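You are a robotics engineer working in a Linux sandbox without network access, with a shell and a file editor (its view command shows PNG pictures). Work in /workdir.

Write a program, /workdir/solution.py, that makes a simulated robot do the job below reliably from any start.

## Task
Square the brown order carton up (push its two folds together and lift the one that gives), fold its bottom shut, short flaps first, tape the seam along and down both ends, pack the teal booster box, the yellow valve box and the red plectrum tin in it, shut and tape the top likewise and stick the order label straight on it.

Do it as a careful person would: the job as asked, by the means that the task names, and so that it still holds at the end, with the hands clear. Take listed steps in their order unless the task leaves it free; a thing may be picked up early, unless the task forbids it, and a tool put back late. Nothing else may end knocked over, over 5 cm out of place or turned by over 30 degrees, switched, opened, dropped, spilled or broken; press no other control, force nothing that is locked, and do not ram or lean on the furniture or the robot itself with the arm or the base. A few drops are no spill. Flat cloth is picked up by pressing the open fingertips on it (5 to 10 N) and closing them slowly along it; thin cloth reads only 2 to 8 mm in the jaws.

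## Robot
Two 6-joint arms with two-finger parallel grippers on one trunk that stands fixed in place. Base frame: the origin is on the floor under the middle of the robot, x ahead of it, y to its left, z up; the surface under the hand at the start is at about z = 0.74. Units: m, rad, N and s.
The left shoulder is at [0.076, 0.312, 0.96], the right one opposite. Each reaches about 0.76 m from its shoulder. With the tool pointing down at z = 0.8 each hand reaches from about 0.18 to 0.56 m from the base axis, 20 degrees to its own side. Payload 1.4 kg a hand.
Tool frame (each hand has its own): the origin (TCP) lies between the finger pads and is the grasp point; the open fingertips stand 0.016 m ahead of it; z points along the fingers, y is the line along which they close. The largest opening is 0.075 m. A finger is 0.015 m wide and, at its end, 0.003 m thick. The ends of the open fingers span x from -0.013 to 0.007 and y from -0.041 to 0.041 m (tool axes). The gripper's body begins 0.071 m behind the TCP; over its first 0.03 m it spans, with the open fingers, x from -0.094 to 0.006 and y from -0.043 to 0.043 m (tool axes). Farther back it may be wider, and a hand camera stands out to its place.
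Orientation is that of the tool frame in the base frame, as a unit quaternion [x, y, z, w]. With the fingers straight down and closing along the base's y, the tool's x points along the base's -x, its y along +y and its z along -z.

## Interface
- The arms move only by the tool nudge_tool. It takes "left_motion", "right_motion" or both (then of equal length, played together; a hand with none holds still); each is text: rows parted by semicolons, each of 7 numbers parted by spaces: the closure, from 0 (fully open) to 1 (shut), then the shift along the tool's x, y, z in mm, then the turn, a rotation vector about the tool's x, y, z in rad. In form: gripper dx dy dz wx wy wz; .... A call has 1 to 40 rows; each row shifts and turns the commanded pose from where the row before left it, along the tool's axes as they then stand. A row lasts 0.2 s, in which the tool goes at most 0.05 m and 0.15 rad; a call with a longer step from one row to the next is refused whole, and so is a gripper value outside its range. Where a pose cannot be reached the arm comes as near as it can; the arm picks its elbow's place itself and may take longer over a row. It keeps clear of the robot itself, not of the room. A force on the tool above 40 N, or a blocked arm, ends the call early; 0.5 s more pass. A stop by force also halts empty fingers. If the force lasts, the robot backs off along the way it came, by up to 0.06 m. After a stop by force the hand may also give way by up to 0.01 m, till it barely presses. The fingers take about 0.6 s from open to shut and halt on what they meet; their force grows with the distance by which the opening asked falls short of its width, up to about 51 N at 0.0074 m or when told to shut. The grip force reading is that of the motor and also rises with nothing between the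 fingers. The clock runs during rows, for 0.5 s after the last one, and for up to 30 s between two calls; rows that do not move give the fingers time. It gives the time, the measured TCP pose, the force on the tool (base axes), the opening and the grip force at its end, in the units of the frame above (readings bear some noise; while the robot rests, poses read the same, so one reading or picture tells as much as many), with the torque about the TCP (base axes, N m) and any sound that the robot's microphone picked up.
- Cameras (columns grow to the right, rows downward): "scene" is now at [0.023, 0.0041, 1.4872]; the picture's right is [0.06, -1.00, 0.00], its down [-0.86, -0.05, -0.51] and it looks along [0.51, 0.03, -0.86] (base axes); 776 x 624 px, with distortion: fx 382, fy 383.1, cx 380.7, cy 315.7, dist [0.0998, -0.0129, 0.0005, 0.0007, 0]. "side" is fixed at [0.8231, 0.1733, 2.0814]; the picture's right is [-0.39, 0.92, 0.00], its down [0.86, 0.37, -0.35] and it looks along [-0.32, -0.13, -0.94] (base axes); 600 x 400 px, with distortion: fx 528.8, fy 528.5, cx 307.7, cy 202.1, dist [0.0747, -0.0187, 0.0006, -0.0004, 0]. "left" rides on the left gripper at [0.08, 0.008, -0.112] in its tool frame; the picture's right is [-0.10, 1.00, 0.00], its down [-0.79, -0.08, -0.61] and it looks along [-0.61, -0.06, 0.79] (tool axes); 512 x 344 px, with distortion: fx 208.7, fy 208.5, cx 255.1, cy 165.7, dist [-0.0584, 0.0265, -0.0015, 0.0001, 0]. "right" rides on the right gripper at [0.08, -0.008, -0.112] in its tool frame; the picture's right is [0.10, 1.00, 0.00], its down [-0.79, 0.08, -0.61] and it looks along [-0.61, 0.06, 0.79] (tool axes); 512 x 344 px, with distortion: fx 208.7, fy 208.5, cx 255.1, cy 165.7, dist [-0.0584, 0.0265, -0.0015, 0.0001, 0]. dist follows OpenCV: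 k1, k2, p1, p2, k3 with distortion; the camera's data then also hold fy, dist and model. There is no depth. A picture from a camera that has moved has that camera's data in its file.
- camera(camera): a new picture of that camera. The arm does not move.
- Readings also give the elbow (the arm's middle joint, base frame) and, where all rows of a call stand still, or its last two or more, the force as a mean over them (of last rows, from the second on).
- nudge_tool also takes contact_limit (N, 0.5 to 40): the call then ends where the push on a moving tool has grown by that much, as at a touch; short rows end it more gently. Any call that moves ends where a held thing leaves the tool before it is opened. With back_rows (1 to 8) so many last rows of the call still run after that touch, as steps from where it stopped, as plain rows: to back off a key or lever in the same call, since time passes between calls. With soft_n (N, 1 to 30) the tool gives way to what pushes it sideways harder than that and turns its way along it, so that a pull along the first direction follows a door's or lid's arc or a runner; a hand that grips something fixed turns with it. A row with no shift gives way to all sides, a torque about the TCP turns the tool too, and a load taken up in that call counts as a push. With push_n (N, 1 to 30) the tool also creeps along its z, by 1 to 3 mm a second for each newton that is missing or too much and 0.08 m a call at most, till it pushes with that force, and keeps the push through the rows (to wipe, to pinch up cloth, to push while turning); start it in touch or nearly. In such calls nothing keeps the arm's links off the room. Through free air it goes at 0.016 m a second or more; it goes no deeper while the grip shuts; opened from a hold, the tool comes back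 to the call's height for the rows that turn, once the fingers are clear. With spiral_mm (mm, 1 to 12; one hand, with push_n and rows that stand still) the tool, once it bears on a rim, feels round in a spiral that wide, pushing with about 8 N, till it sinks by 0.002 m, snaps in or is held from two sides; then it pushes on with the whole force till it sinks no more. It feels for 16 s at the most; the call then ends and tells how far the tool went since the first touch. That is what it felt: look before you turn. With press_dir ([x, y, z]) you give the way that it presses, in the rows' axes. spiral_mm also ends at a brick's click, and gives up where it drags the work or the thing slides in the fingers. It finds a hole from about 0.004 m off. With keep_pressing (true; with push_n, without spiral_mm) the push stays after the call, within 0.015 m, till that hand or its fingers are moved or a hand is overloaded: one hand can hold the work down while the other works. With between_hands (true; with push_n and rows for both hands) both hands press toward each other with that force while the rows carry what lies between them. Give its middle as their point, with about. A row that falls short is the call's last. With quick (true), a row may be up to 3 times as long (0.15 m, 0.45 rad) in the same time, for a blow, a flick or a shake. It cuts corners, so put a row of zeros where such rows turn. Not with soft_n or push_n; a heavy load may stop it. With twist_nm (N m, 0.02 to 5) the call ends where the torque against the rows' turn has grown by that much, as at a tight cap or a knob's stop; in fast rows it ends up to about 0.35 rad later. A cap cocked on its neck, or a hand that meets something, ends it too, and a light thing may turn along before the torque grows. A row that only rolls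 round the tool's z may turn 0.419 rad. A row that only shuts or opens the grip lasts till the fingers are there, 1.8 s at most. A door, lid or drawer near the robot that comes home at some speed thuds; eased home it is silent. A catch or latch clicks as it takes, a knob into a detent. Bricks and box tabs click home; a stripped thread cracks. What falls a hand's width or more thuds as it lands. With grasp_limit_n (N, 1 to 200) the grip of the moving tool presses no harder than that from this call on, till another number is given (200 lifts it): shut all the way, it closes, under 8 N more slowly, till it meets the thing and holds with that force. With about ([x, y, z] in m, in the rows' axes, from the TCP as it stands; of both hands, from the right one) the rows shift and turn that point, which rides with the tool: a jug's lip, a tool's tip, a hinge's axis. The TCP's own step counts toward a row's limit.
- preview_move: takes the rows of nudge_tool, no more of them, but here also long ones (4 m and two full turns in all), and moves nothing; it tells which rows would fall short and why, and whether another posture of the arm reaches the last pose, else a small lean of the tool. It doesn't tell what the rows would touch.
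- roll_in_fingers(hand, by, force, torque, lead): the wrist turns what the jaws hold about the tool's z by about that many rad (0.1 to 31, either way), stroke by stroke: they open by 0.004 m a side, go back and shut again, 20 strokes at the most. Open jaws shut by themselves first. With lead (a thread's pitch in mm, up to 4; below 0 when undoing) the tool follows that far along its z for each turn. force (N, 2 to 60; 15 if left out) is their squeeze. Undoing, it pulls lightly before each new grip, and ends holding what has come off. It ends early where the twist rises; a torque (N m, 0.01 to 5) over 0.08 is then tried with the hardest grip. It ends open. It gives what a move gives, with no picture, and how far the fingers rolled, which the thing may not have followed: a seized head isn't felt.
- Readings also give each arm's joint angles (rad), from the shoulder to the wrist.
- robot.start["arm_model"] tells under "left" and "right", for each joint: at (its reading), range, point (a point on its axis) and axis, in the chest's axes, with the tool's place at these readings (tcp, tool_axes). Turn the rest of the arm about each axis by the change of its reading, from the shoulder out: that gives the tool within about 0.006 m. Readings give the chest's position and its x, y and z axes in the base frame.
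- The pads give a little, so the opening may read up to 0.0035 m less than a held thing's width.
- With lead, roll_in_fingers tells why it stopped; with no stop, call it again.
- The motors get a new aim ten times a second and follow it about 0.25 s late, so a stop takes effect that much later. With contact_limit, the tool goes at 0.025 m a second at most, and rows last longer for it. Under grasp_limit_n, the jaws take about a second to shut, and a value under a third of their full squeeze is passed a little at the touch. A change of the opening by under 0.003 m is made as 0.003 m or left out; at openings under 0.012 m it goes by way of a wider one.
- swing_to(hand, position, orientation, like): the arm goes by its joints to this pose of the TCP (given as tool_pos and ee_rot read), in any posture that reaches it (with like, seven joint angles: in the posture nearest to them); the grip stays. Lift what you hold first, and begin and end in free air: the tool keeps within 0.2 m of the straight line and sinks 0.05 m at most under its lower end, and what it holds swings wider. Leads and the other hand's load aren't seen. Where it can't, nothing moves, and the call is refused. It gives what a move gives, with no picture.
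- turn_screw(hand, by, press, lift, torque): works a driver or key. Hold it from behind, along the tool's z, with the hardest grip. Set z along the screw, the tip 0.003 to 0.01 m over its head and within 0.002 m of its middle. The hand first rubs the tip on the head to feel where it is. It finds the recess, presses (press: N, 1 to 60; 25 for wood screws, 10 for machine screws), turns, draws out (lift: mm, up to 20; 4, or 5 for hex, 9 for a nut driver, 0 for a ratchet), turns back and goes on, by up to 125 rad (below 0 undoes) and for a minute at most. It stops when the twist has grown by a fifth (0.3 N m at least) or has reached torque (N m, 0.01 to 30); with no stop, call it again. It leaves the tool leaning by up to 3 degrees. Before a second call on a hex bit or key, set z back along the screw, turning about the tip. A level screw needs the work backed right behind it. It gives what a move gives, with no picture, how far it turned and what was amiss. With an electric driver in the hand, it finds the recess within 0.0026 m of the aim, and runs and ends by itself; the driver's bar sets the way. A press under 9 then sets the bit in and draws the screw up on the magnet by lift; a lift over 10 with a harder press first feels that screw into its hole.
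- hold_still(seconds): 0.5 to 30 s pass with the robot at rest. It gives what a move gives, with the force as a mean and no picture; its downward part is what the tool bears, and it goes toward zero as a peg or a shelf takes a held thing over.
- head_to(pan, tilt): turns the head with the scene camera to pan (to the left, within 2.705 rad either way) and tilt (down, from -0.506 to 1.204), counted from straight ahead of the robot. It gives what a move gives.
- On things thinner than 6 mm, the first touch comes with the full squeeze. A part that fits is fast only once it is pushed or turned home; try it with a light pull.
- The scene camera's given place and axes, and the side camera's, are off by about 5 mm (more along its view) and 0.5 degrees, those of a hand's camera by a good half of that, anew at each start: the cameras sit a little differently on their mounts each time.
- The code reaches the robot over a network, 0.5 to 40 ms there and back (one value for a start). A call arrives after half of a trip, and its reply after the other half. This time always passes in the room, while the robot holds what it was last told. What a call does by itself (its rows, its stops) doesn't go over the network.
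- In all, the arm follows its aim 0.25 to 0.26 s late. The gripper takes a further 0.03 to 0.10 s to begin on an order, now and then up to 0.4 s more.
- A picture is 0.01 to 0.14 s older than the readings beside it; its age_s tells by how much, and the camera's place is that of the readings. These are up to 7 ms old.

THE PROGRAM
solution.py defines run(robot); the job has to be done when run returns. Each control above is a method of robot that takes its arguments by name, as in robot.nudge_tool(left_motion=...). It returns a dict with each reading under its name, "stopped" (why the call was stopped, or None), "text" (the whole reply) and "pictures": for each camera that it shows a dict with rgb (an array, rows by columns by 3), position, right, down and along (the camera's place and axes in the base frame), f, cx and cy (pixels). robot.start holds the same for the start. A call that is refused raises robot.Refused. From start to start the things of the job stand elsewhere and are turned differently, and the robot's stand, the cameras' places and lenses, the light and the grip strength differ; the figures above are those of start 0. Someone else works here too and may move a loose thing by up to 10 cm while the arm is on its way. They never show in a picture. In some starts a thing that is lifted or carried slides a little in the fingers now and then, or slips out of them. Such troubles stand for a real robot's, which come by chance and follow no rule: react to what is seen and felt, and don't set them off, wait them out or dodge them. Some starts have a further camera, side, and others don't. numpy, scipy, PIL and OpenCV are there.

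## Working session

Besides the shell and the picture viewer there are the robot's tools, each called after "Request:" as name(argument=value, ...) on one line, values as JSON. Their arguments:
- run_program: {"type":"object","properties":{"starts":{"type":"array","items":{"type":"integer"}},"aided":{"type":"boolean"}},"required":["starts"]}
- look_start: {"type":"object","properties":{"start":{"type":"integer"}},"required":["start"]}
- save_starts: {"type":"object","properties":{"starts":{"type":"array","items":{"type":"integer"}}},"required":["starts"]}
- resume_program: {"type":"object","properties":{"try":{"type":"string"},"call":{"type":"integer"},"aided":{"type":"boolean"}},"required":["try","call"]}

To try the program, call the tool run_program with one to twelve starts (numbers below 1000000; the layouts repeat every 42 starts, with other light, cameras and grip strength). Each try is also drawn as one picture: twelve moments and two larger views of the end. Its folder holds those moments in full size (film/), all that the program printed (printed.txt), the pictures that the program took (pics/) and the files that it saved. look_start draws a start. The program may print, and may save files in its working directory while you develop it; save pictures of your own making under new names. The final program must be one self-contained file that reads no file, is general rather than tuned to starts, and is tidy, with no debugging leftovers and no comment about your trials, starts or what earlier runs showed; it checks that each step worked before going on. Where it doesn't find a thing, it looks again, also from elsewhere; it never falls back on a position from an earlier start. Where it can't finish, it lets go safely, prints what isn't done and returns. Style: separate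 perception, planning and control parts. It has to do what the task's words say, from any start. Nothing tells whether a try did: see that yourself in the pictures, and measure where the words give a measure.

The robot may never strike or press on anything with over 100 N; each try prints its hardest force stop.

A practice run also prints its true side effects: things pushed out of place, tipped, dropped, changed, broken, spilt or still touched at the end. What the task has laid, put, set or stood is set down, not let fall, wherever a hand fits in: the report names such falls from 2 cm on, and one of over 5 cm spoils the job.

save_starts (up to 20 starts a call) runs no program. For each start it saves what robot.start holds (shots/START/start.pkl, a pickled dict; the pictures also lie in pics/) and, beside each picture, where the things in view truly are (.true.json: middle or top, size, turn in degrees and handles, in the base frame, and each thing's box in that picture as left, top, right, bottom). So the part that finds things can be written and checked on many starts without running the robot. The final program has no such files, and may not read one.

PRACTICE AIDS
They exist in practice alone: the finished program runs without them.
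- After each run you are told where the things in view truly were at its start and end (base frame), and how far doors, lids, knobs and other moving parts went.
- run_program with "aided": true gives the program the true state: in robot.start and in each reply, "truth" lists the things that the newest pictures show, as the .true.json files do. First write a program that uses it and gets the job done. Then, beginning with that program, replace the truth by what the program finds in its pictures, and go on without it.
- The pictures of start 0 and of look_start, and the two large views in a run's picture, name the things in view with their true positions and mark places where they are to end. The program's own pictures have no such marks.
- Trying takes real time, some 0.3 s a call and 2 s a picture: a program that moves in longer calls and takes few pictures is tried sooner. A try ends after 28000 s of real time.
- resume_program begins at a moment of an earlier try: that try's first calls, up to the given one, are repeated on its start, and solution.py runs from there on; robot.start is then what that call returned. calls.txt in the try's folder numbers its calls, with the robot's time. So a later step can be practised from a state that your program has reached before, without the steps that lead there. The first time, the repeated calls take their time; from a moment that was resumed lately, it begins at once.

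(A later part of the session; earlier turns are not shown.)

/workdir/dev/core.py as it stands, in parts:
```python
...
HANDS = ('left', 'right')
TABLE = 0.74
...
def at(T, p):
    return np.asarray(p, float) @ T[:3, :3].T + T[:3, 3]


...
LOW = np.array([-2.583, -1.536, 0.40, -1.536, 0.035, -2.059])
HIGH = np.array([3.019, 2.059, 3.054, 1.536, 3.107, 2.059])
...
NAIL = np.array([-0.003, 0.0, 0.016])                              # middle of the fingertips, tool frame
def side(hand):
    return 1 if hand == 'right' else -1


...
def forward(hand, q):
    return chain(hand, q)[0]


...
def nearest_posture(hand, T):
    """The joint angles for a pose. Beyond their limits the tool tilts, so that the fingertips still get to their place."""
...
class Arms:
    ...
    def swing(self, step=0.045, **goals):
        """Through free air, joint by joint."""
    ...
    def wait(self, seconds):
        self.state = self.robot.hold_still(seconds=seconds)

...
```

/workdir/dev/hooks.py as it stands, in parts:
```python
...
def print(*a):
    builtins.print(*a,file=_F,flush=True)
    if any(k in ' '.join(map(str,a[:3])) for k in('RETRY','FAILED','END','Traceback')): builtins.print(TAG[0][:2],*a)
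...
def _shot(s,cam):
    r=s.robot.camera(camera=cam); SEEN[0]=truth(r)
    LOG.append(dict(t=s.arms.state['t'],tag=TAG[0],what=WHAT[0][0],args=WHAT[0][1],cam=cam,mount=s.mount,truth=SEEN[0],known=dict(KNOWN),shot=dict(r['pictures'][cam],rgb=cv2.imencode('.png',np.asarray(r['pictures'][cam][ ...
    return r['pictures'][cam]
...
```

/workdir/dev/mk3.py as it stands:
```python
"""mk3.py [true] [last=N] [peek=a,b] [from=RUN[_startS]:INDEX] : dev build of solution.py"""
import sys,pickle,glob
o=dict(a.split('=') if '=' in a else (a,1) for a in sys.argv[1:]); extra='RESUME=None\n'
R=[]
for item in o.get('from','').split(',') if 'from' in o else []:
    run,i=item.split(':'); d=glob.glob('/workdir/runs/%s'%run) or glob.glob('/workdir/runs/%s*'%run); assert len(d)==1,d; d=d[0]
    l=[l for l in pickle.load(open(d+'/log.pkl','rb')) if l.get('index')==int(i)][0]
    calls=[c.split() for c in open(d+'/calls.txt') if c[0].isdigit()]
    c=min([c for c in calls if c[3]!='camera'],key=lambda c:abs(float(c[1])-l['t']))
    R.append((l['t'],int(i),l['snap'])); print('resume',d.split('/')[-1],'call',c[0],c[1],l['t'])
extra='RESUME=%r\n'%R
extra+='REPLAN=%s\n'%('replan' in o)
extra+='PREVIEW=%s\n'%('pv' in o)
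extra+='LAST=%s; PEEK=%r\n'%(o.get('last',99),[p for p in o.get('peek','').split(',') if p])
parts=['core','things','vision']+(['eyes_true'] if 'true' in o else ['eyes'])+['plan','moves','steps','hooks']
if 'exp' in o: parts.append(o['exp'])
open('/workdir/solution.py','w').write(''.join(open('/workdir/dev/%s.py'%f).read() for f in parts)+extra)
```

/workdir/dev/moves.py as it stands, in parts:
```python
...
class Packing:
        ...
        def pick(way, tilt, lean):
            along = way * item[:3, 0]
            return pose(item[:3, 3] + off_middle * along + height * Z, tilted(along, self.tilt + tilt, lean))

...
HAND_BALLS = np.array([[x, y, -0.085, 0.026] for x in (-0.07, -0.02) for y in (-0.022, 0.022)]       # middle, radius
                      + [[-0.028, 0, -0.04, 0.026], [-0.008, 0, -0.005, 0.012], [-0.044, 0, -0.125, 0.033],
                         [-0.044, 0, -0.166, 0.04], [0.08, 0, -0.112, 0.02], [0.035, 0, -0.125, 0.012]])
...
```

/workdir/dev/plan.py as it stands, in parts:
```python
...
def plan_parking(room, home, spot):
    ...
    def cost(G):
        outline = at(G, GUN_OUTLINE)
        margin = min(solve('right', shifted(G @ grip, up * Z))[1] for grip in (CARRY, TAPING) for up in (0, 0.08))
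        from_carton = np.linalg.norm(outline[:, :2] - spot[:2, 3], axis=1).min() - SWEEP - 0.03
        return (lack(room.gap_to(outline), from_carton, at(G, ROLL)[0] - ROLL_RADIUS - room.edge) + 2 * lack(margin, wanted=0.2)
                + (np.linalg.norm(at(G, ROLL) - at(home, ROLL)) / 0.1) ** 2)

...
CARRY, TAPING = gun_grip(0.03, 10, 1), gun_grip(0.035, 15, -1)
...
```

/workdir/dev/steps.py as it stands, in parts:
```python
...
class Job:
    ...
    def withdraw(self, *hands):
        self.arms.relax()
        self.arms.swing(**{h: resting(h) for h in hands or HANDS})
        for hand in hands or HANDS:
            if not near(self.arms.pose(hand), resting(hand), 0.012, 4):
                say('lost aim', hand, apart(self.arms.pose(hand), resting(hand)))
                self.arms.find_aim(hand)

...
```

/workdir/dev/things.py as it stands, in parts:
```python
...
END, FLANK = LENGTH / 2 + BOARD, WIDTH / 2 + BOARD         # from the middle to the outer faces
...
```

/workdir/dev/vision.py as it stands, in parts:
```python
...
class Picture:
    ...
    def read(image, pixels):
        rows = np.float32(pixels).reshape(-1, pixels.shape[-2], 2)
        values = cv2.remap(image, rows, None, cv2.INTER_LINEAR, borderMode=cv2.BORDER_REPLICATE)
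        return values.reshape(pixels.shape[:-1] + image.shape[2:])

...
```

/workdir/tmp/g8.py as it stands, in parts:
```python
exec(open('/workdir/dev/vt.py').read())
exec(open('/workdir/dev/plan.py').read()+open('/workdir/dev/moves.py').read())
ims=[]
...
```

```bash
cd /workdir; for s in 20 10; do echo "=== $s"; sed -n '/^5:/,/RETRY/p' runs/080_start$s/detail.txt | grep -v "> gun\|width" | cut -c1-130 | head -40; done
```

```text
=== 20
5:taping the bottom 299.3 real 799
   > held_gun 359.0 [-10  -6  13] err [-2 -3 15] 0.597
   -0.150 -0.055 362.9 [-149    4  -59] 2 F [-0.1 -1.  -0.6] L [ -3   0 -21] true [-147   -1  -74] 1 [-2 75] -31.0
   -0.126 -0.055 364.7 [-121   -1  -63] 1 F [5.7 0.7 1. ] L [ -3   0 -21] true [-127   -2  -79] 1 [-2 75] -31.0
   ahead -0.0018
   -0.126 -0.035 366.1 [-119   -1  -41] 1 F [5.6 1.3 2.4] L [ -3   0 -21] true [-125   -4  -58] 0 [-2 75] -31.0
   -0.126 -0.014 367.5 [-119   -2  -22] 1 F [4.6 2.  2.6] L [ -3   0 -21] true [-127   -5  -39] 1 [-2 75] -31.0 rip
   -0.126 -0.004 368.6 [-122   -1  -10] 1 F [1.4 1.5 1.8] L [ -3   0 -21] true [-126   -5  -27] 0 [-2 75] -31.0
   -0.126 0.000 369.6 [-123    0   -8] 1 F [1.5 1.7 1.9] L [ -3   0 -21] true [-127   -3  -25] 1 [-2 75] -31.0
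   -0.123 0.004 370.6 [-122    0   -4] 1 F [1.6 1.5 1.3] L [ -3   0 -21] true [-127   -4  -21] 1 [-2 75] -31.0
   -0.121 0.008 371.6 [-122    0   -1] 1 F [1.6 1.  0.9] L [ -3   0 -21] true [-127   -4  -18] 1 [-2 75] -31.0
   -0.118 0.012 372.6 [-122    0    5] 2 F [1.8 0.8 0.8] L [ -3   0 -21] true [-126   -2  -11] 1 [-2 75] -31.0
   -0.116 0.016 373.6 [-122    1    7] 2 F [1.9 0.7 0.7] L [ -3   0 -21] true [-127   -2  -10] 1 [-2 75] -31.0
   -0.116 0.020 374.6 [-122    1   10] 2 F [2.  0.8 0.7] L [ -3   0 -21] true [-127   -2   -7] 1 [-2 75] -31.0
   -0.116 0.024 375.6 [-119   -1   17] 2 F [1.8 0.8 0.6] L [ -3   0 -21] true [-125   -5    1] 2 [-2 75] -31.0
   -0.116 0.028 376.5 [-114   -1   21] 1 F [1.4 0.8 0.4] L [ -3   0 -21] true [-118   -5    5] 0 [-2 75] -31.0
   -0.116 0.032 377.5 [-114    0   22] 1 F [1.4 1.4 0.8] L [ -3   0 -21] true [-116   -3    6] 0 [-2 75] -31.0
   -0.102 0.012 379.3 [-122   20  -26] 4 F [2.2 0.4 0.3] L [ -3   0 -21] true [-129   19  -43] 4 [-2 75] -31.0
   -0.035 0.012 382.3 [-115   19  -18] 16 F [7.9 1.6 2.3] L [ -3   0 -21] true [-130   21  -35] 17 [-2 75] -31.0
   RETRY 382.3 the tape gun is stuck
=== 10
5:taping the bottom 412.1 real 961
  ! reach right -0.075 [-0.684  0.929  0.552  1.611  1.314  1.764] t 452.2
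   > carton_has_moved 463.2 False 0.093 19.439 0.024 0.401 20.566 0.688
   > held_gun 468.8 [ 6 -8 -4] err [1 3 1] 0.693
   -0.150 -0.055 472.2 [-146    2  -60] 2 F [-0.3 -0.   1.8] L [ -1   0 -17] true [-145    0  -67] 0 [ 2 76] -32.0
   -0.126 -0.055 473.9 [-120    0  -62] 1 F [5.7 0.3 1.3] L [ -1   0 -17] true [-128    2  -68] 0 [ 2 76] -32.0
   ahead -0.0011
   -0.126 -0.035 475.3 [-119   -1  -39] 1 F [5.6 0.3 2.3] L [ -1   0 -17] true [-126    2  -44] -1 [ 2 76] -32.0 rip
   -0.126 -0.014 476.6 [-120   -1  -18] 1 F [4.7 0.6 2.1] L [ -1   0 -17] true [-127    1  -25] 0 [ 2 76] -32.0 rip
   -0.126 -0.004 477.8 [-123   -1   -8] 1 F [1.5 0.7 0.8] L [ -1   0 -17] true [-127    1  -14] 0 [ 2 76] -32.0
   -0.126 0.000 478.8 [-123   -1   -6] 1 F [1.6 1.  1. ] L [ -1   0 -17] true [-128    0  -11] 0 [ 2 76] -32.0
   -0.123 0.004 479.7 [-123    0    0] 1 F [1.6 0.8 1.1] L [ -1   0 -17] true [-126    0   -6] 0 [ 2 76] -32.0
   -0.121 0.008 480.6 [-123    1    1] 1 F [1.7 0.7 1.3] L [ -1   0 -17] true [-127    2   -6] 0 [ 2 76] -32.0
   -0.118 0.012 481.6 [-118   -1   10] 1 F [1.5 0.6 1.1] L [ -1   0 -17] true [-121    1    3] 0 [ 2 76] -32.0
   -0.116 0.016 482.5 [-117    0   12] 1 F [1.6 0.5 1.1] L [ -1   0 -17] true [-122    1    6] 0 [ 2 76] -32.0
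   -0.116 0.020 483.5 [-112   -1   16] 1 F [1.3 0.8 1. ] L [ -1   0 -17] true [-116   -2   10] -1 [ 2 76] -32.0
   -0.116 0.024 484.4 [-92   2  16] -2 F [0.2 0.8 1. ] L [ -1   0 -17] true [-94   3  11] -4 [ 2 76] -32.0
   -0.080 0.012 486.4 [-76   0  15] 3 F [-0.4 -1.1 -6.1] L [ -1   0 -17] true [-79   0  10] 2 [ 2 76] -32.0 snap, rip
   -0.035 0.012 488.7 [-45  -2  15] 9 F [ 0.3 -0.2 -5.7] L [ -1   0 -17] true [-48  -2  10] 8 [ 2 76] -32.0 rip
   0.005 0.012 499.7 [ 1  0 17] 25 F [-0.1 -0.6 -6.6] L [ -1   1 -19] true [-7  2 11] 25 [ 2 76] -32.0 rip, rip
   0.035 0.012 502.5 [33  1 16] 39 F [-0.4 -0.8 -6.6] L [ -1   1 -19] true [22  4 11] 40 [ 2 76] -32.0 rip, rip
   0.060 0.012 504.8 [55  3 13] 49 F [ 0.4 -0.1 -6.1] L [ -1   1 -19] true [42  3 11] 51 [ 2 76] -32.0 rip
   > rolling_gun 504.8 [ 4 -4 -3] err [-6  2 -1] 0.739
   0.075 0.012 506.6 [70  4 10] 50 F [ 0.4 -0.1 -5.8] L [ -1   1 -19] true [64  3 11] 52 [ 2 76] -32.0 rip
   0.090 0.012 507.8 [85  2 10] 50 F [ 1.1  0.4 -4.2] L [ -1   1 -19] true [80  3 10] 51 [ 2 76] -32.0 rip
   0.100 0.012 508.9 [96  1 10] 51 F [ 0.7  0.1 -3.3] L [ -1   1 -19] true [90  1 11] 53 [ 2 76] -32.0
   0.105 0.012 509.9 [100   0  10] 51 F [ 1.   0.4 -3.2] L [ -1   1 -20] true [95 -1 10] 53 [ 2 76] -32.0
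   0.110 0.012 510.8 [106   0  10] 51 F [ 0.7  0.2 -3.6] L [ -1   1 -20] true [100  -3  11] 53 [ 2 76] -32.0
   0.115 0.012 511.7 [112  -1   9] 50 F [ 0.6  0.2 -3.5] L [ -1   1 -19] true [106  -2  11] 53 [ 2 76] -32.0 rip
   0.120 0.012 512.7 [132   0  -7] 47 F [-1.8 -1.4 -2.7] L [ -1   1 -19] true [126  -2  -6] 50 [ 2 76] -32.0
   0.126 -0.014 514.8 [119   6 -20] 55 F [-3.3 -0.2  1. ] L [ -1   1 -19] true [124   0 -20] 57 [ 2 76] -32.0
   0.126 -0.035 516.2 [119   2 -39] 55 F [-5.4 -0.9 -0.6] L [ -1   1 -19] true [124  -2 -39] 57 [ 2 76] -32.0 rip
   0.126 -0.060 517.7 [119  -1 -63] 55 F [-5.2 -0.6 -0.6] L [ -1   1 -19] true [123  -6 -61] 57 [ 2 76] -32.0 rip
   0.126 -0.060 519.5 [119  -6 -57] 45 F [-3.2  0.5 -0.5] L [ -1   1 -19] true [124 -10 -60] 46 [ 2 76] -32.0
   0.126 -0.060 521.1 [120  -7 -55] 38 F [-3.1  0.7 -0.4] L [ -1   1 -20] true [126  -7 -58] 39 [ 2 76] -32.0 snap
   > carton 553.3 [452 -91] -31 90 99 60 33 err [-1  0] 0.6 90 fb=90 lb=94 lw=87 rb=99 sup 0.69
   RETRY 553.3 the tape tore
```

```bash
cd /workdir; sed -n '/^4:/,$p' runs/080_start31/detail.txt | cut -c1-175 | head -30; echo; for s in 0 4 7 10 17 20 41; do echo "== $s"; sed -n '/^4:/,/^5:/p' runs/080_start$s/detail.txt | grep -E "> carton |^   90|RETRY" | cut -c1-170 | uniq -w 18 ; done
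```

```text
4:folding the long flaps of the bottom 201.7 real 508
   turned 226.0 [0.405, -0.08, 0.868] -36.0 90 lb=96 lw=88 rb=89 miss [ 0 -2  3] [ 1 -4  2] F [ 2 -1 -2] [ 0  0 -1]
   > carton 233.1 [452 -20] -36 96 90 3 0 err [-2  0] -0.3 90 lw=88 sup 0.82
   > carton_has_moved 245.5 False 0.032 18.303 7.102 0.444 67.424 0.826
   play 0.0037 0.0085
   8 253.1 [ -1. -97. -51.] -36.0 89 lb=96 lw=87 rb=89 L [ 0 56 18] [  0 -18   3] [1 0 1] R [ -2 -56  60] [-2  6  5] [ 0 -1  1]
   18 254.3 [ -1. -97. -51.] -36.0 89 lb=96 lw=87 rb=89 L [ 0 56 18] [  0 -19   3] [ 1 -1  1] R [ -2 -64  58] [-2  6  4] [ 0 -4  0]
   30 255.4 [ -1. -97. -51.] -36.0 89 fb=3 lb=96 lw=87 rb=89 L [ 0 56 18] [  0 -19   3] [ 1 -1  1] R [ -3 -53  57] [-3  6  6] [ 0 -1 -2]
   42 256.6 [ -1. -97. -51.] -36.0 89 fb=4 lb=96 lw=87 rb=89 L [-1 56 18] [ -1 -19   3] [ 2 -1  1] R [ -3 -41  51] [-3  9  7] [ 0 -1 -3]
   55 257.8 [ -1. -97. -51.] -36.0 89 fb=3 lb=96 lw=87 rb=89 L [-1 57 19] [ -1 -18   4] [3 0 1] R [ -2 -32  38] [-2 10  5] [ 0  0 -4]
   70 259.1 [ -1. -98. -51.] -36.0 89 lb=96 lw=87 rb=89 L [-1 59 19] [ -1 -16   4] [4 1 1] R [ -3 -34   8] [ -3   2 -12] [ 0  0 -4]
   82 260.2 [ -2. -96. -51.] -36.0 90 fb=4 lb=96 lw=87 rb=89 L [ 0 62 16] [  0 -12   1] [1 1 1] R [ -4 -32   4] [-4  0 -5] [ 1  2 -8]
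   90 261.4 [ -2. -96. -51.] -36.0 90 fb=5 lb=96 lw=87 rb=89 L [ 0 65 16] [  0 -10   1] [2 1 1] R [ -3 -31   3] [-3 -2  1] [  1   3 -13]
   > carton 279.5 [440 -36] -36 96 90 3 0 err [-3 -1] 0.1 90  sup 0.82
   RETRY 279.5 a long flap did not stay folded
   > carton 287.7 [440 -37] -36 96 90 3 0 err [-3 -2] 0.1 90  sup 0.82
   > carton_has_moved 297.3 False 0.061 22.215 2.828 0.493 16.348 0.711
   turned 303.4 [0.405, -0.085, 0.867] -37.0 90 lb=96 lw=88 rb=89 miss [-1 -3 -1] [0 0 1] F [0 0 1] [ 0  0 -1]
   > carton 310.3 [452 -26] -37 96 90 3 0 err [-2 -1] -0.2 90 lw=88 sup 0.81
   > carton_has_moved 321.9 False 0.023 25.952 5.425 0.436 68.593 0.833
   play 0.0046 0.008
   8 329.7 [  -1. -101.  -51.] -35.0 90 lb=96 lw=87 rb=89 L [-5 53 16] [ -5 -20   1] [3 0 1] R [  0 -57  62] [0 6 7] [ 0 -1  1]
   18 330.9 [  -1. -102.  -51.] -36.0 90 lb=96 lw=87 rb=89 L [-4 52 16] [ -4 -22   1] [ 1 -1  1] R [ -3 -69  59] [-3  5  5] [ 0 -2  0]
   30 332.1 [  -1. -102.  -51.] -36.0 90 fb=4 lb=96 lw=87 rb=89 L [-4 52 16] [ -4 -22   1] [ 1 -1  1] R [ -4 -57  58] [-4  6  7] [ 0  1 -3]
   42 333.2 [  -0. -103.  -51.] -36.0 90 fb=4 lb=96 lw=87 rb=89 L [-4 52 16] [ -4 -22   1] [1 0 1] R [ -2 -45  51] [-2  9  7] [ 0  0 -3]
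   55 334.4 [   0. -101.  -51.] -36.0 90 fb=3 lb=96 lw=87 rb=89 L [-2 53 17] [ -2 -21   2] [-1  0  0] R [ -1 -35  38] [-1 11  5] [ 0  0 -4]
   70 335.7 [   0. -101.  -51.] -36.0 90 lb=96 lw=87 rb=89 L [-2 56 15] [ -2 -18   0] [-2  1  0] R [ -3 -38   9] [ -3   2 -11] [ 0  0 -3]
   82 337.0 [  -0. -100.  -51.] -36.0 90 fb=5 lb=96 lw=87 rb=89 L [-2 59 15] [ -2 -15   0] [0 2 0] R [ -3 -36   4] [-3 -1 -5] [ 0  1 -7]
   90 337.9 [  -0. -100.  -51.] -36.0 90 fb=6 lb=96 lw=87 rb=89 L [-1 62 15] [ -1 -12   0] [-2  2  0] R [ -3 -35   3] [-3 -3  1] [  1   3 -14]
   > carton 355.8 [438 -51] -38 96 93 3 0 err [-3 -2] -0.5 90  sup 0.83

== 0
== 4
   > carton 310.3 [431 -87] -36 93 102 -3 -3 err [-3  1] -0.2 90 lb=94 rb=99 sup 0.82
   90 342.0 [ -1. -74. -51.] -37.0 90 bb=-6 fb=90 lb=94 lw=87 rb=99 L [ 0 90 14] [ 0 -1 -1] [ 0 -1  1] R [  2 -23   7] [2 0 6] [  0   3 -14]
   > carton 359.5 [435 -85] -37 90 102 0 48 err [-4  1] -0.2 90 fb=53 lb=94 rb=99 sup 0.72
   90 388.7 [  2. -69. -51.] -38.0 90 bb=90 fb=53 ft=8 lb=94 lw=88 L [ 1 47  4] [1 9 3] [  1  -3 -11] R [  1 -76 -18] [ 1  0 -1] [0 0 0]
   > carton 406.5 [439 -88] -37 93 102 54 54 err [-3 -1] -0.5 90 fb=53 lb=94 rb=99 sup 0.76
== 7
   > carton 206.5 [438  -5] -36 99 96 0 0 err [-3  0] -0.8 90 lb=98 lw=87 sup 0.8
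   90 235.3 [ -3. -85. -51.] -37.0 90 fb=91 ft=4 lb=99 lw=88 rb=93 L [-2 71  9] [-2 -6 -6] [-1  0  1] R [  2 -22  -4] [ 2  4 -6] [ 0 -1 -9]
   > carton 253.4 [426 -19] -37 96 93 0 57 err [-3  0] -0.3 90 fb=53 lb=99 lw=88 sup 0.7
   90 281.9 [ -4. -72. -51.] -40.0 90 bb=90 fb=53 ft=6 lb=98 lw=88 L [ 1 30  4] [1 4 2] [  0  -2 -12] R [  3 -71 -14] [3 2 3] [ 0  4 -2]
   > carton 300.2 [431 -17] -40 99 93 54 57 err [-4  1] -0.3 90 fb=53 lb=98 lw=87 sup 0.74
== 10
   > carton 323.6 [ 436 -102] -37 93 105 3 0 err [-3 -1] -0.0 90 lb=94 lw=87 rb=100 sup 0.82
   90 352.2 [  5. -68. -51.] -35.0 90 fb=90 lb=94 lw=87 rb=100 L [ 0 90  8] [ 0  1 -7] [ 2 -2  2] R [  4 -19   7] [4 2 5] [  0   3 -13]
   > carton 369.5 [ 440 -100] -36 90 102 6 54 err [-3 -1] -0.5 90 fb=53 lb=94 lw=87 rb=100 sup 0.75
   90 394.7 [  5. -62. -51.] -31.0 90 bb=91 fb=53 ft=4 lb=94 lw=87 rb=100 L [-9 39  0] [-9  0 -2] [  1  -2 -11] R [  6 -71 -12] [6 4 5] [0 0 0]
   > carton 412.1 [453 -91] -32 93 102 54 54 err [-2 -1] 0.2 90 fb=53 lb=94 rb=100 sup 0.79
== 17
   > carton 231.8 [427  -2] -33 84 102 6 0 err [-3  1] -0.1 90 lb=96 lw=88 sup 0.85
   90 259.9 [ -2. -72. -51.] -33.0 90 fb=90 ft=3 lb=96 lw=88 rb=98 L [ 1 72 14] [ 1 -2 -1] [ 0 -1  0] R [  0 -17   6] [0 4 4] [  0   2 -13]
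   > carton 277.8 [425  -1] -33 93 96 3 57 err [-2 -2] 0.1 90 fb=53 lb=96 lw=87 sup 0.75
   90 303.9 [ -2. -65. -51.] -34.0 90 bb=91 fb=53 ft=6 lb=96 lw=90 rb=98 L [ 0 24 -1] [ 0  0 -3] [  0  -1 -11] R [  3 -69 -11] [3 4 6] [0 0 0]
   > carton 322.2 [433   8] -34 96 99 54 57 err [-2 -1] 0.1 90 lb=96 lw=88 sup 0.76
== 20
   > carton 205.7 [442 -17] -35 96 99 -3 0 err [-2  0] 0.2 90 lb=98 lw=87 sup 0.82
   90 235.3 [  6. -72. -51.] -32.0 90 fb=90 lb=98 lw=87 rb=100 L [ 0 79 14] [ 0 -1 -1] [ 3 -1  0] R [  3 -21   4] [3 1 2] [  0   2 -13]
   > carton 253.2 [445 -17] -33 96 99 0 54 err [-3 -1] -0.5 90 fb=53 lw=87 sup 0.77
   90 281.3 [  0. -63. -51.] -32.0 90 bb=91 fb=53 ft=6 lb=98 lw=92 rb=99 L [-4 27  3] [-4 -2  2] [  1  -1 -12] R [  2 -71 -13] [2 4 4] [ 0 -1  0]
   > carton 299.3 [450  -5] -32 96 102 54 54 err [2 0] -0.6 90 fb=53 lb=98 lw=91 sup 0.76
== 41
   > carton 172.9 [464 -34] -103 99 96 3 0 err [-2  2] 0.1 90 rb=91 sup 0.87
   > carton 204.1 [478 -39] -34 87 93 3 0 err [-2 -1] -0.0 90  sup 0.81
   90 233.6 [ -5. -90. -51.] -33.0 90 fb=90 ft=3 lb=92 lw=88 rb=91 L [-1 76 13] [-1 -8 -2] [2 0 1] R [ -3 -24  -5] [-3  6 -7] [ 0 -1 -8]
   > carton 251.6 [462 -59] -33 87 90 3 54 err [-2 -2] 0.2 90 fb=53 sup 0.75
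   90 278.5 [ -1. -70. -51.] -36.0 90 bb=90 fb=53 ft=6 lb=92 lw=89 rb=91 L [ 0 39  3] [0 5 1] [  0  -2 -11] R [  1 -71 -14] [1 4 3] [ 0 -1  0]
   > carton 296.8 [468 -56] -36 90 93 54 54 err [ 0 -2] -0.0 90 fb=53 sup 0.76
```

```bash
cd /workdir
cat > dev/x5.py <<'E'
def experiment(job):
    A=job.arms; rng=np.random.default_rng(1); mid=at(job.carton,(.075,0,0))
    for hand in HANDS:
        cand=[]
        for _ in range(30000):
            q=rng.uniform(LOW+.2,HIGH-.2); q[0]=rng.uniform(-.4,1.); q[1]=rng.uniform(-.6,1.1); q[2]=rng.uniform(.7,2.6)
            T=forward(hand,q); p=at(T,NAIL)
            if not(.87<p[2]<1.02 and .3<p[0]<.52 and -.25<p[1]*side(hand)<.12): continue
            c=at(T,(.08,0,-.112)); d=T[:3,:3]@(-.61,0,.79)
            if d[2]>-.55 or c[2]<.93: continue
            hit=c+d*(TABLE-c[2])/d[2]
            if np.linalg.norm(hit-mid)>.13 or at(T,HAND_BALLS[:,:3])[:,2].min()<.875 or at(T,HAND_BALLS[:,:3])[:,0].min()<.22: continue
            cand.append(q)
        cand=np.array(cand); pick=[0]
        while len(pick)<min(12,len(cand)): pick.append(cdist(cand,cand[pick]).min(1).argmax())
        print(hand,len(cand))
        order=[pick.pop(0)]
        while pick: k=min(pick,key=lambda k:abs(cand[k]-cand[order[-1]]).max()); pick.remove(k); order.append(k)
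        for k in order+order[-2:-5:-1]:
            a=nearest_posture(hand,A.goal[hand].T); b=cand[k]
            if min(at(forward(hand,a+(b-a)*f),HAND_BALLS[:,:3])[:,2].min() for f in np.linspace(0,1,10))<.85: job.withdraw(hand)
            A.swing(**{hand:forward(hand,b)}); A.wait(.5)
            WHAT[0]=('cal',(k,A.slack[hand].copy(),A.aim[hand],job.carton)); job.eyes._shot(hand)
        job.withdraw(hand)
E
python3 - <<'E'
import re
s=open('/workdir/dev/x5.py').read()
s=s.replace("for _ in range(30000):","for _ in range(60000):")
open('/workdir/dev/x5.py','w').write(s)
E
python3 dev/mk3.py last=1 exp=x5; python3 - <<'E'
exec(open('/workdir/dev/vt.py').read())
exec(open('/workdir/dev/plan.py').read().replace("CARRY, TAPING","CARRY, TAPING")); exec(open('/workdir/dev/moves.py').read())
import time
t=time.time();rng=np.random.default_rng(1); mid=np.array([.43,-.03,.74]); hand='right';n=0
for _ in range(20000):
    q=rng.uniform(LOW+.2,HIGH-.2); q[0]=rng.uniform(-.4,1.); q[1]=rng.uniform(-.6,1.1); q[2]=rng.uniform(.7,2.6)
    T=forward(hand,q); p=at(T,NAIL)
    if not(.87<p[2]<1.02 and .3<p[0]<.52 and -.25<p[1]*side(hand)<.12): continue
    c=at(T,(.08,0,-.112)); d=T[:3,:3]@(-.61,0,.79)
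    if d[2]>-.55 or c[2]<.93: continue
    hit=c+d*(TABLE-c[2])/d[2]
    if np.linalg.norm(hit-mid)>.13 or at(T,HAND_BALLS[:,:3])[:,2].min()<.875 or at(T,HAND_BALLS[:,:3])[:,0].min()<.22: continue
    n+=1
    if n<8: print(q)
print(n,time.time()-t)
E
```

```text
[0.177 0.208 2.19  0.155 0.512 1.74 ]
[-0.112  0.151  2.422  0.223  0.574  0.741]
[ 0.867  0.495  1.925  0.279  2.341 -1.359]
[ 0.918  0.174  1.827  0.994  2.249 -0.757]
[ 0.297  0.436  1.464  1.213  1.589 -1.557]
[ 0.9    0.221  2.16   0.336  2.099 -1.442]
[-0.047  0.43   2.198  0.324  0.497  0.844]
63 3.642244577407837
```

Request:
run_program(starts=[31,0,4,7], aided=true)

```text
start 31: the program ran to its end; ended at 199 s after 138 calls; force stops 0; side effects: none; picture: runs/081_start31/film.png
truly, at the start (base frame, m): brown order carton middle [0.515, 0.04, 0.742], turned -90.0 degrees; teal booster box middle [0.416, 0.326, 0.765], turned -92.0 degrees; brown order carton inside top [0.47, 0.04, 0.818], turned -90.0 degrees; yellow valve box middle [0.499, 0.324, 0.764], turned -92.0 degrees; red plectrum tin middle [0.581, 0.322, 0.755], turned -92.0 degrees; order label middle [0.719, -0.2, 0.815], turned -90.0 degrees; brown order carton back bottom flap middle [0.426, -0.11, 0.751], turned to 0.0 degrees (shut 90.0, open 0.0); brown order carton right bottom flap middle [0.43, -0.145, 0.744], turned to -0.0 degrees (shut 90.0, open 0.0); brown order carton front bottom flap middle [0.426, 0.04, 0.742], turned to 0.0 degrees (shut 90.0, open 0.0); brown order carton left bottom flap middle [0.43, 0.075, 0.748], turned to 0.0 degrees (shut 90.0, open 0.0); brown order carton back wall middle [0.515, -0.11, 0.751], turned to 178.0 degrees (shut 90.0, open 0.0); brown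 order carton right wall middle [0.515, -0.145, 0.744], turned to 2.0 degrees (shut 90.0, open 0.0); brown order carton left wall middle [0.515, 0.075, 0.748], turned to 2.0 degrees (shut 90.0, open 0.0); brown order carton back top flap middle [0.604, -0.11, 0.751], turned to 0.0 degrees (shut 90.0, open 0.0); brown order carton right top flap middle [0.6, -0.145, 0.744], turned to -0.0 degrees (shut 90.0, open 0.0); brown order carton front top flap middle [0.604, 0.04, 0.742], turned to 0.0 degrees (shut 90.0, open 0.0)
truly, at the end (base frame, m): brown order carton middle [0.515, 0.04, 0.742], turned -90.0 degrees; teal booster box middle [0.416, 0.326, 0.765], turned -92.0 degrees; brown order carton inside top [0.47, 0.04, 0.818], turned -90.0 degrees; yellow valve box middle [0.499, 0.324, 0.764], turned -92.0 degrees; red plectrum tin middle [0.581, 0.322, 0.755], turned -92.0 degrees; order label middle [0.719, -0.2, 0.815], turned -90.0 degrees; cress seedling middle [0.3, -0.67, 0.913], turned 80.0 degrees; moisture meter middle [-0.031, -0.668, 0.873], turned 170.0 degrees; order tray middle [0.498, 0.324, 0.746], turned -92.0 degrees; kitchen scale tare button middle [0.594, 0.595, 0.899], slid to -0.0 (shut 0.0, open 0.002); heated propagator warmth selector middle [0.5, -0.771, 0.894], turned to 0.0 degrees (shut 0.0, open 150.0)
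truly, parts that move: brown order carton back bottom flap turns from 90 (shut) to 0 (open) degrees: 0 at the start, 0 to 0 on the way, 0 at the end; brown order carton right bottom flap turns from 90 (shut) to 0 (open) degrees: -0 at the start, -0 to -0 on the way, -0 at the end; brown order carton front bottom flap turns from 90 (shut) to 0 (open) degrees: 0 at the start, 0 to 0 on the way, 0 at the end; brown order carton left bottom flap turns from 90 (shut) to 0 (open) degrees: 0 at the start, 0 to 0 on the way, 0 at the end; brown order carton back wall turns from 90 (shut) to 0 (open) degrees: 178 at the start, 178 to 178 on the way, 178 at the end; brown order carton right wall turns from 90 (shut) to 0 (open) degrees: 2 at the start, 2 to 2 on the way, 2 at the end; brown order carton left wall turns from 90 (shut) to 0 (open) degrees: 2 at the start, 2 to 2 on the way, 2 at the end; brown order carton back top flap turns from 90 (shut) to 0 (open) degrees: 0 at the start, 0 to 0 on the way, 0 at the end

start 0: the program ran to its end; ended at 197 s after 134 calls; force stops 0; side effects: none; picture: runs/081_start0/film.png
truly, at the start (base frame, m): brown order carton middle [0.438, -0.044, 0.742], turned -98.0 degrees; teal booster box middle [0.525, 0.277, 0.765], turned 96.0 degrees; brown order carton inside top [0.394, -0.038, 0.818], turned -98.0 degrees; yellow valve box middle [0.443, 0.269, 0.764], turned 96.0 degrees; red plectrum tin middle [0.361, 0.261, 0.755], turned 96.0 degrees; order label middle [0.623, -0.19, 0.815], turned -95.0 degrees; brown order carton front bottom flap middle [0.35, -0.032, 0.742], turned to 0.0 degrees (shut 90.0, open 0.0); brown order carton left bottom flap middle [0.359, 0.002, 0.748], turned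 to 0.0 degrees (shut 90.0, open 0.0); brown order carton back bottom flap middle [0.33, -0.181, 0.751], turned to 0.0 degrees (shut 90.0, open 0.0); kitchen scale tare button middle [0.494, 0.545, 0.899], slid to -0.0 (shut 0.0, open 0.002); brown order carton left wall middle [0.443, -0.009, 0.748], turned to 2.0 degrees (shut 90.0, open 0.0); brown order carton back wall middle [0.418, -0.192, 0.751], turned to 178.0 degrees (shut 90.0, open 0.0); brown order carton left top flap middle [0.527, -0.02, 0.748], turned to 0.0 degrees (shut 90.0, open 0.0); brown order carton front top flap middle [0.526, -0.056, 0.742], turned to 0.0 degrees (shut 90.0, open 0.0); brown order carton back top flap middle [0.507, -0.204, 0.751], turned to 0.0 degrees (shut 90.0, open 0.0); kitchen scale middle [0.58, 0.6, 0.889], turned -90.0 degrees
truly, at the end (base frame, m): brown order carton middle [0.438, -0.044, 0.742], turned -98.0 degrees; teal booster box middle [0.525, 0.277, 0.765], turned 96.0 degrees; brown order carton inside top [0.394, -0.038, 0.818], turned -98.0 degrees; yellow valve box middle [0.443, 0.269, 0.764], turned 96.0 degrees; red plectrum tin middle [0.361, 0.261, 0.755], turned 96.0 degrees; order label middle [0.623, -0.19, 0.815], turned -95.0 degrees; cress seedling middle [0.2, -0.72, 0.913], turned 80.0 degrees; kitchen scale tare button middle [0.494, 0.545, 0.899], slid to -0.0 (shut 0.0, open 0.002); red tape gun middle [0.458, -0.386, 0.769], turned 0.0 degrees; brown order carton right bottom flap middle [0.33, -0.216, 0.744], turned to -0.0 degrees (shut 90.0, open 0.0); brown order carton back bottom flap middle [0.33, -0.181, 0.751], turned to 0.0 degrees (shut 90.0, open 0.0); brown order carton right wall middle [0.414, -0.227, 0.744],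 turned to 2.0 degrees (shut 90.0, open 0.0); order tray middle [0.444, 0.269, 0.746], turned 96.0 degrees; brown order carton back wall middle [0.418, -0.192, 0.751], turned to 178.0 degrees (shut 90.0, open 0.0); kitchen scale middle [0.58, 0.6, 0.889], turned -90.0 degrees; brown order carton back top flap middle [0.507, -0.204, 0.751], turned to 0.0 degrees (shut 90.0, open 0.0)
truly, parts that move: brown order carton front bottom flap turns from 90 (shut) to 0 (open) degrees: 0 at the start, 0 to 0 on the way, 0 at the end; brown order carton left bottom flap turns from 90 (shut) to 0 (open) degrees: 0 at the start, 0 to 0 on the way, 0 at the end; brown order carton back bottom flap turns from 90 (shut) to 0 (open) degrees: 0 at the start, 0 to 0 on the way, 0 at the end; kitchen scale tare button slides from 0 (shut) to 2 (open) mm: -0 at the start, -0 to -0 on the way, -0 at the end; brown order carton left wall turns from 90 (shut) to 0 (open) degrees: 2 at the start, 2 to 2 on the way, 2 at the end; brown order carton back wall turns from 90 (shut) to 0 (open) degrees: 178 at the start, 178 to 178 on the way, 178 at the end; brown order carton left top flap turns from 90 (shut) to 0 (open) degrees: 0 at the start, 0 to 0 on the way, 0 at the end; brown order carton front top flap turns from 90 (shut) to 0 (open) degrees: 0 at the start, 0 to 0 on the way, 0 at the end

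start 4: the program ran to its end; ended at 195 s after 134 calls; force stops 0; side effects: none; picture: runs/081_start4/film.png
truly, at the start (base frame, m): brown order carton middle [0.437, -0.125, 0.742], turned -111.0 degrees; teal booster box middle [0.583, 0.112, 0.765], turned 76.0 degrees; brown order carton inside top [0.395, -0.109, 0.818], turned -111.0 degrees; yellow valve box middle [0.503, 0.132, 0.764], turned 76.0 degrees; red plectrum tin middle [0.424, 0.153, 0.755], turned 76.0 degrees; order label middle [0.681, -0.318, 0.815], turned -55.0 degrees; brown order carton back bottom flap middle [0.299, -0.233, 0.751], turned to 0.0 degrees (shut 90.0, open 0.0); brown order carton front bottom flap middle [0.354, -0.093, 0.742], turned to 0.0 degrees (shut 90.0, open 0.0); brown order carton left bottom flap middle [0.37, -0.062, 0.748], turned to 0.0 degrees (shut 90.0, open 0.0); brown order carton back wall middle [0.382, -0.265, 0.751], turned to 178.0 degrees (shut 90.0, open 0.0); brown order carton left wall middle [0.449, -0.093, 0.748], turned to 2.0 degrees (shut 90.0, open 0.0); kitchen scale tare button middle [0.544, 0.445, 0.899], slid to -0.0 (shut 0.0, open 0.002); brown order carton back top flap middle [0.465, -0.297, 0.751], turned to 0.0 degrees (shut 90.0, open 0.0); brown order carton front top flap middle [0.519, -0.157, 0.742], turned to 0.0 degrees (shut 90.0, open 0.0); brown order carton left top flap middle [0.529, -0.123, 0.748], turned to 0.0 degrees (shut 90.0, open 0.0); kitchen scale middle [0.63, 0.5, 0.889], turned -90.0 degrees
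truly, at the end (base frame, m): brown order carton middle [0.437, -0.125, 0.742], turned -111.0 degrees; teal booster box middle [0.583, 0.112, 0.765], turned 76.0 degrees; brown order carton inside top [0.395, -0.109, 0.818], turned -111.0 degrees; yellow valve box middle [0.503, 0.132, 0.764], turned 76.0 degrees; red plectrum tin middle [0.424, 0.153, 0.755], turned 76.0 degrees; order label middle [0.681, -0.318, 0.815], turned -55.0 degrees; brown order carton right bottom flap middle [0.29, -0.267, 0.744], turned to -0.0 degrees (shut 90.0, open 0.0); brown order carton right wall middle [0.369, -0.298, 0.744], turned to 2.0 degrees (shut 90.0, open 0.0); brown order carton back bottom flap middle [0.299, -0.233, 0.751], turned to 0.0 degrees (shut 90.0, open 0.0); kitchen scale tare button middle [0.544, 0.445, 0.899], slid to -0.0 (shut 0.0, open 0.002); brown order carton back wall middle [0.382, -0.265, 0.751], turned to 178.0 degrees (shut 90.0, open 0.0); brown order carton back top flap middle [0.465, -0.297, 0.751], turned to 0.0 degrees (shut 90.0, open 0.0); red tape gun middle [0.501, -0.492, 0.769], turned 2.0 degrees; cress seedling middle [0.25, -0.82, 0.913], turned 80.0 degrees; kitchen scale middle [0.63, 0.5, 0.889], turned -90.0 degrees
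truly, parts that move: brown order carton back bottom flap turns from 90 (shut) to 0 (open) degrees: 0 at the start, 0 to 0 on the way, 0 at the end; brown order carton front bottom flap turns from 90 (shut) to 0 (open) degrees: 0 at the start, 0 to 0 on the way, 0 at the end; brown order carton left bottom flap turns from 90 (shut) to 0 (open) degrees: 0 at the start, 0 to 0 on the way, 0 at the end; brown order carton back wall turns from 90 (shut) to 0 (open) degrees: 178 at the start, 178 to 178 on the way, 178 at the end; brown order carton left wall turns from 90 (shut) to 0 (open) degrees: 2 at the start, 2 to 2 on the way, 2 at the end; kitchen scale tare button slides from 0 (shut) to 2 (open) mm: -0 at the start, -0 to -0 on the way, -0 at the end; brown order carton back top flap turns from 90 (shut) to 0 (open) degrees: 0 at the start, 0 to 0 on the way, 0 at the end; brown order carton front top flap turns from 90 (shut) to 0 (open) degrees: 0 at the start, 0 to 0 on the way, 0 at the end

start 7: the program ran to its end; ended at 210 s after 140 calls; force stops 0; side effects: none; picture: runs/081_start7/film.png
truly, at the start (base frame, m): brown order carton middle [0.36, 0.031, 0.742], turned -100.0 degrees; teal booster box middle [0.353, 0.25, 0.765], turned -90.0 degrees; brown order carton inside top [0.316, 0.038, 0.818], turned -100.0 degrees; yellow valve box middle [0.436, 0.25, 0.764], turned -90.0 degrees; red plectrum tin middle [0.518, 0.25, 0.755], turned -90.0 degrees; order label middle [0.625, -0.191, 0.815], turned -72.0 degrees; brown order carton back bottom flap middle [0.248, -0.102, 0.751], turned to 0.0 degrees (shut 90.0, open 0.0); brown order carton back wall middle [0.335, -0.117, 0.751], turned to 178.0 degrees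 (shut 90.0, open 0.0); brown order carton front bottom flap middle [0.273, 0.046, 0.742], turned to 0.0 degrees (shut 90.0, open 0.0); brown order carton left bottom flap middle [0.282, 0.079, 0.748], turned to 0.0 degrees (shut 90.0, open 0.0); brown order carton left wall middle [0.366, 0.065, 0.748], turned to 2.0 degrees (shut 90.0, open 0.0); brown order carton back top flap middle [0.423, -0.132, 0.751], turned to 0.0 degrees (shut 90.0, open 0.0); brown order carton front top flap middle [0.448, 0.016, 0.742], turned to 0.0 degrees (shut 90.0, open 0.0); order tray middle [0.435, 0.25, 0.746], turned -90.0 degrees; brown order carton left top flap middle [0.45, 0.051, 0.748], turned to 0.0 degrees (shut 90.0, open 0.0); kitchen scale tare button middle [0.494, 0.545, 0.899], slid to -0.0 (shut 0.0, open 0.002)
truly, at the end (base frame, m): brown order carton middle [0.36, 0.031, 0.742], turned -100.0 degrees; teal booster box middle [0.353, 0.25, 0.765], turned -90.0 degrees; brown order carton inside top [0.316, 0.038, 0.818], turned -100.0 degrees; yellow valve box middle [0.436, 0.25, 0.764], turned -90.0 degrees; red plectrum tin middle [0.518, 0.25, 0.755], turned -90.0 degrees; order label middle [0.625, -0.191, 0.815], turned -72.0 degrees; cress seedling middle [0.2, -0.72, 0.913], turned 80.0 degrees; kitchen scale tare button middle [0.494, 0.545, 0.899], slid to -0.0 (shut 0.0, open 0.002); red tape gun middle [0.46, -0.369, 0.769], turned -2.0 degrees; order tray middle [0.435, 0.25, 0.746], turned -90.0 degrees; kitchen scale middle [0.58, 0.6, 0.889], turned -90.0 degrees; brown order carton right top flap middle [0.413, -0.166, 0.744], turned to -0.0 degrees (shut 90.0, open 0.0); brown order carton back bottom flap middle [0.248, -0.102, 0.751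], turned to 0.0 degrees (shut 90.0, open 0.0); brown order carton back wall middle [0.335, -0.117, 0.751], turned to 178.0 degrees (shut 90.0, open 0.0)
truly, parts that move: brown order carton back bottom flap turns from 90 (shut) to 0 (open) degrees: 0 at the start, 0 to 0 on the way, 0 at the end; brown order carton back wall turns from 90 (shut) to 0 (open) degrees: 178 at the start, 178 to 178 on the way, 178 at the end; brown order carton front bottom flap turns from 90 (shut) to 0 (open) degrees: 0 at the start, 0 to 0 on the way, 0 at the end; brown order carton left bottom flap turns from 90 (shut) to 0 (open) degrees: 0 at the start, 0 to 0 on the way, 0 at the end; brown order carton left wall turns from 90 (shut) to 0 (open) degrees: 2 at the start, 2 to 2 on the way, 2 at the end; brown order carton back top flap turns from 90 (shut) to 0 (open) degrees: 0 at the start, 0 to 0 on the way, 0 at the end; brown order carton front top flap turns from 90 (shut) to 0 (open) degrees: 0 at the start, 0 to 0 on the way, 0 at the end; brown order carton left top flap turns from 90 (shut) to 0 (open) degrees: 0 at the start, 0 to 0 on the way, 0 at the end
```

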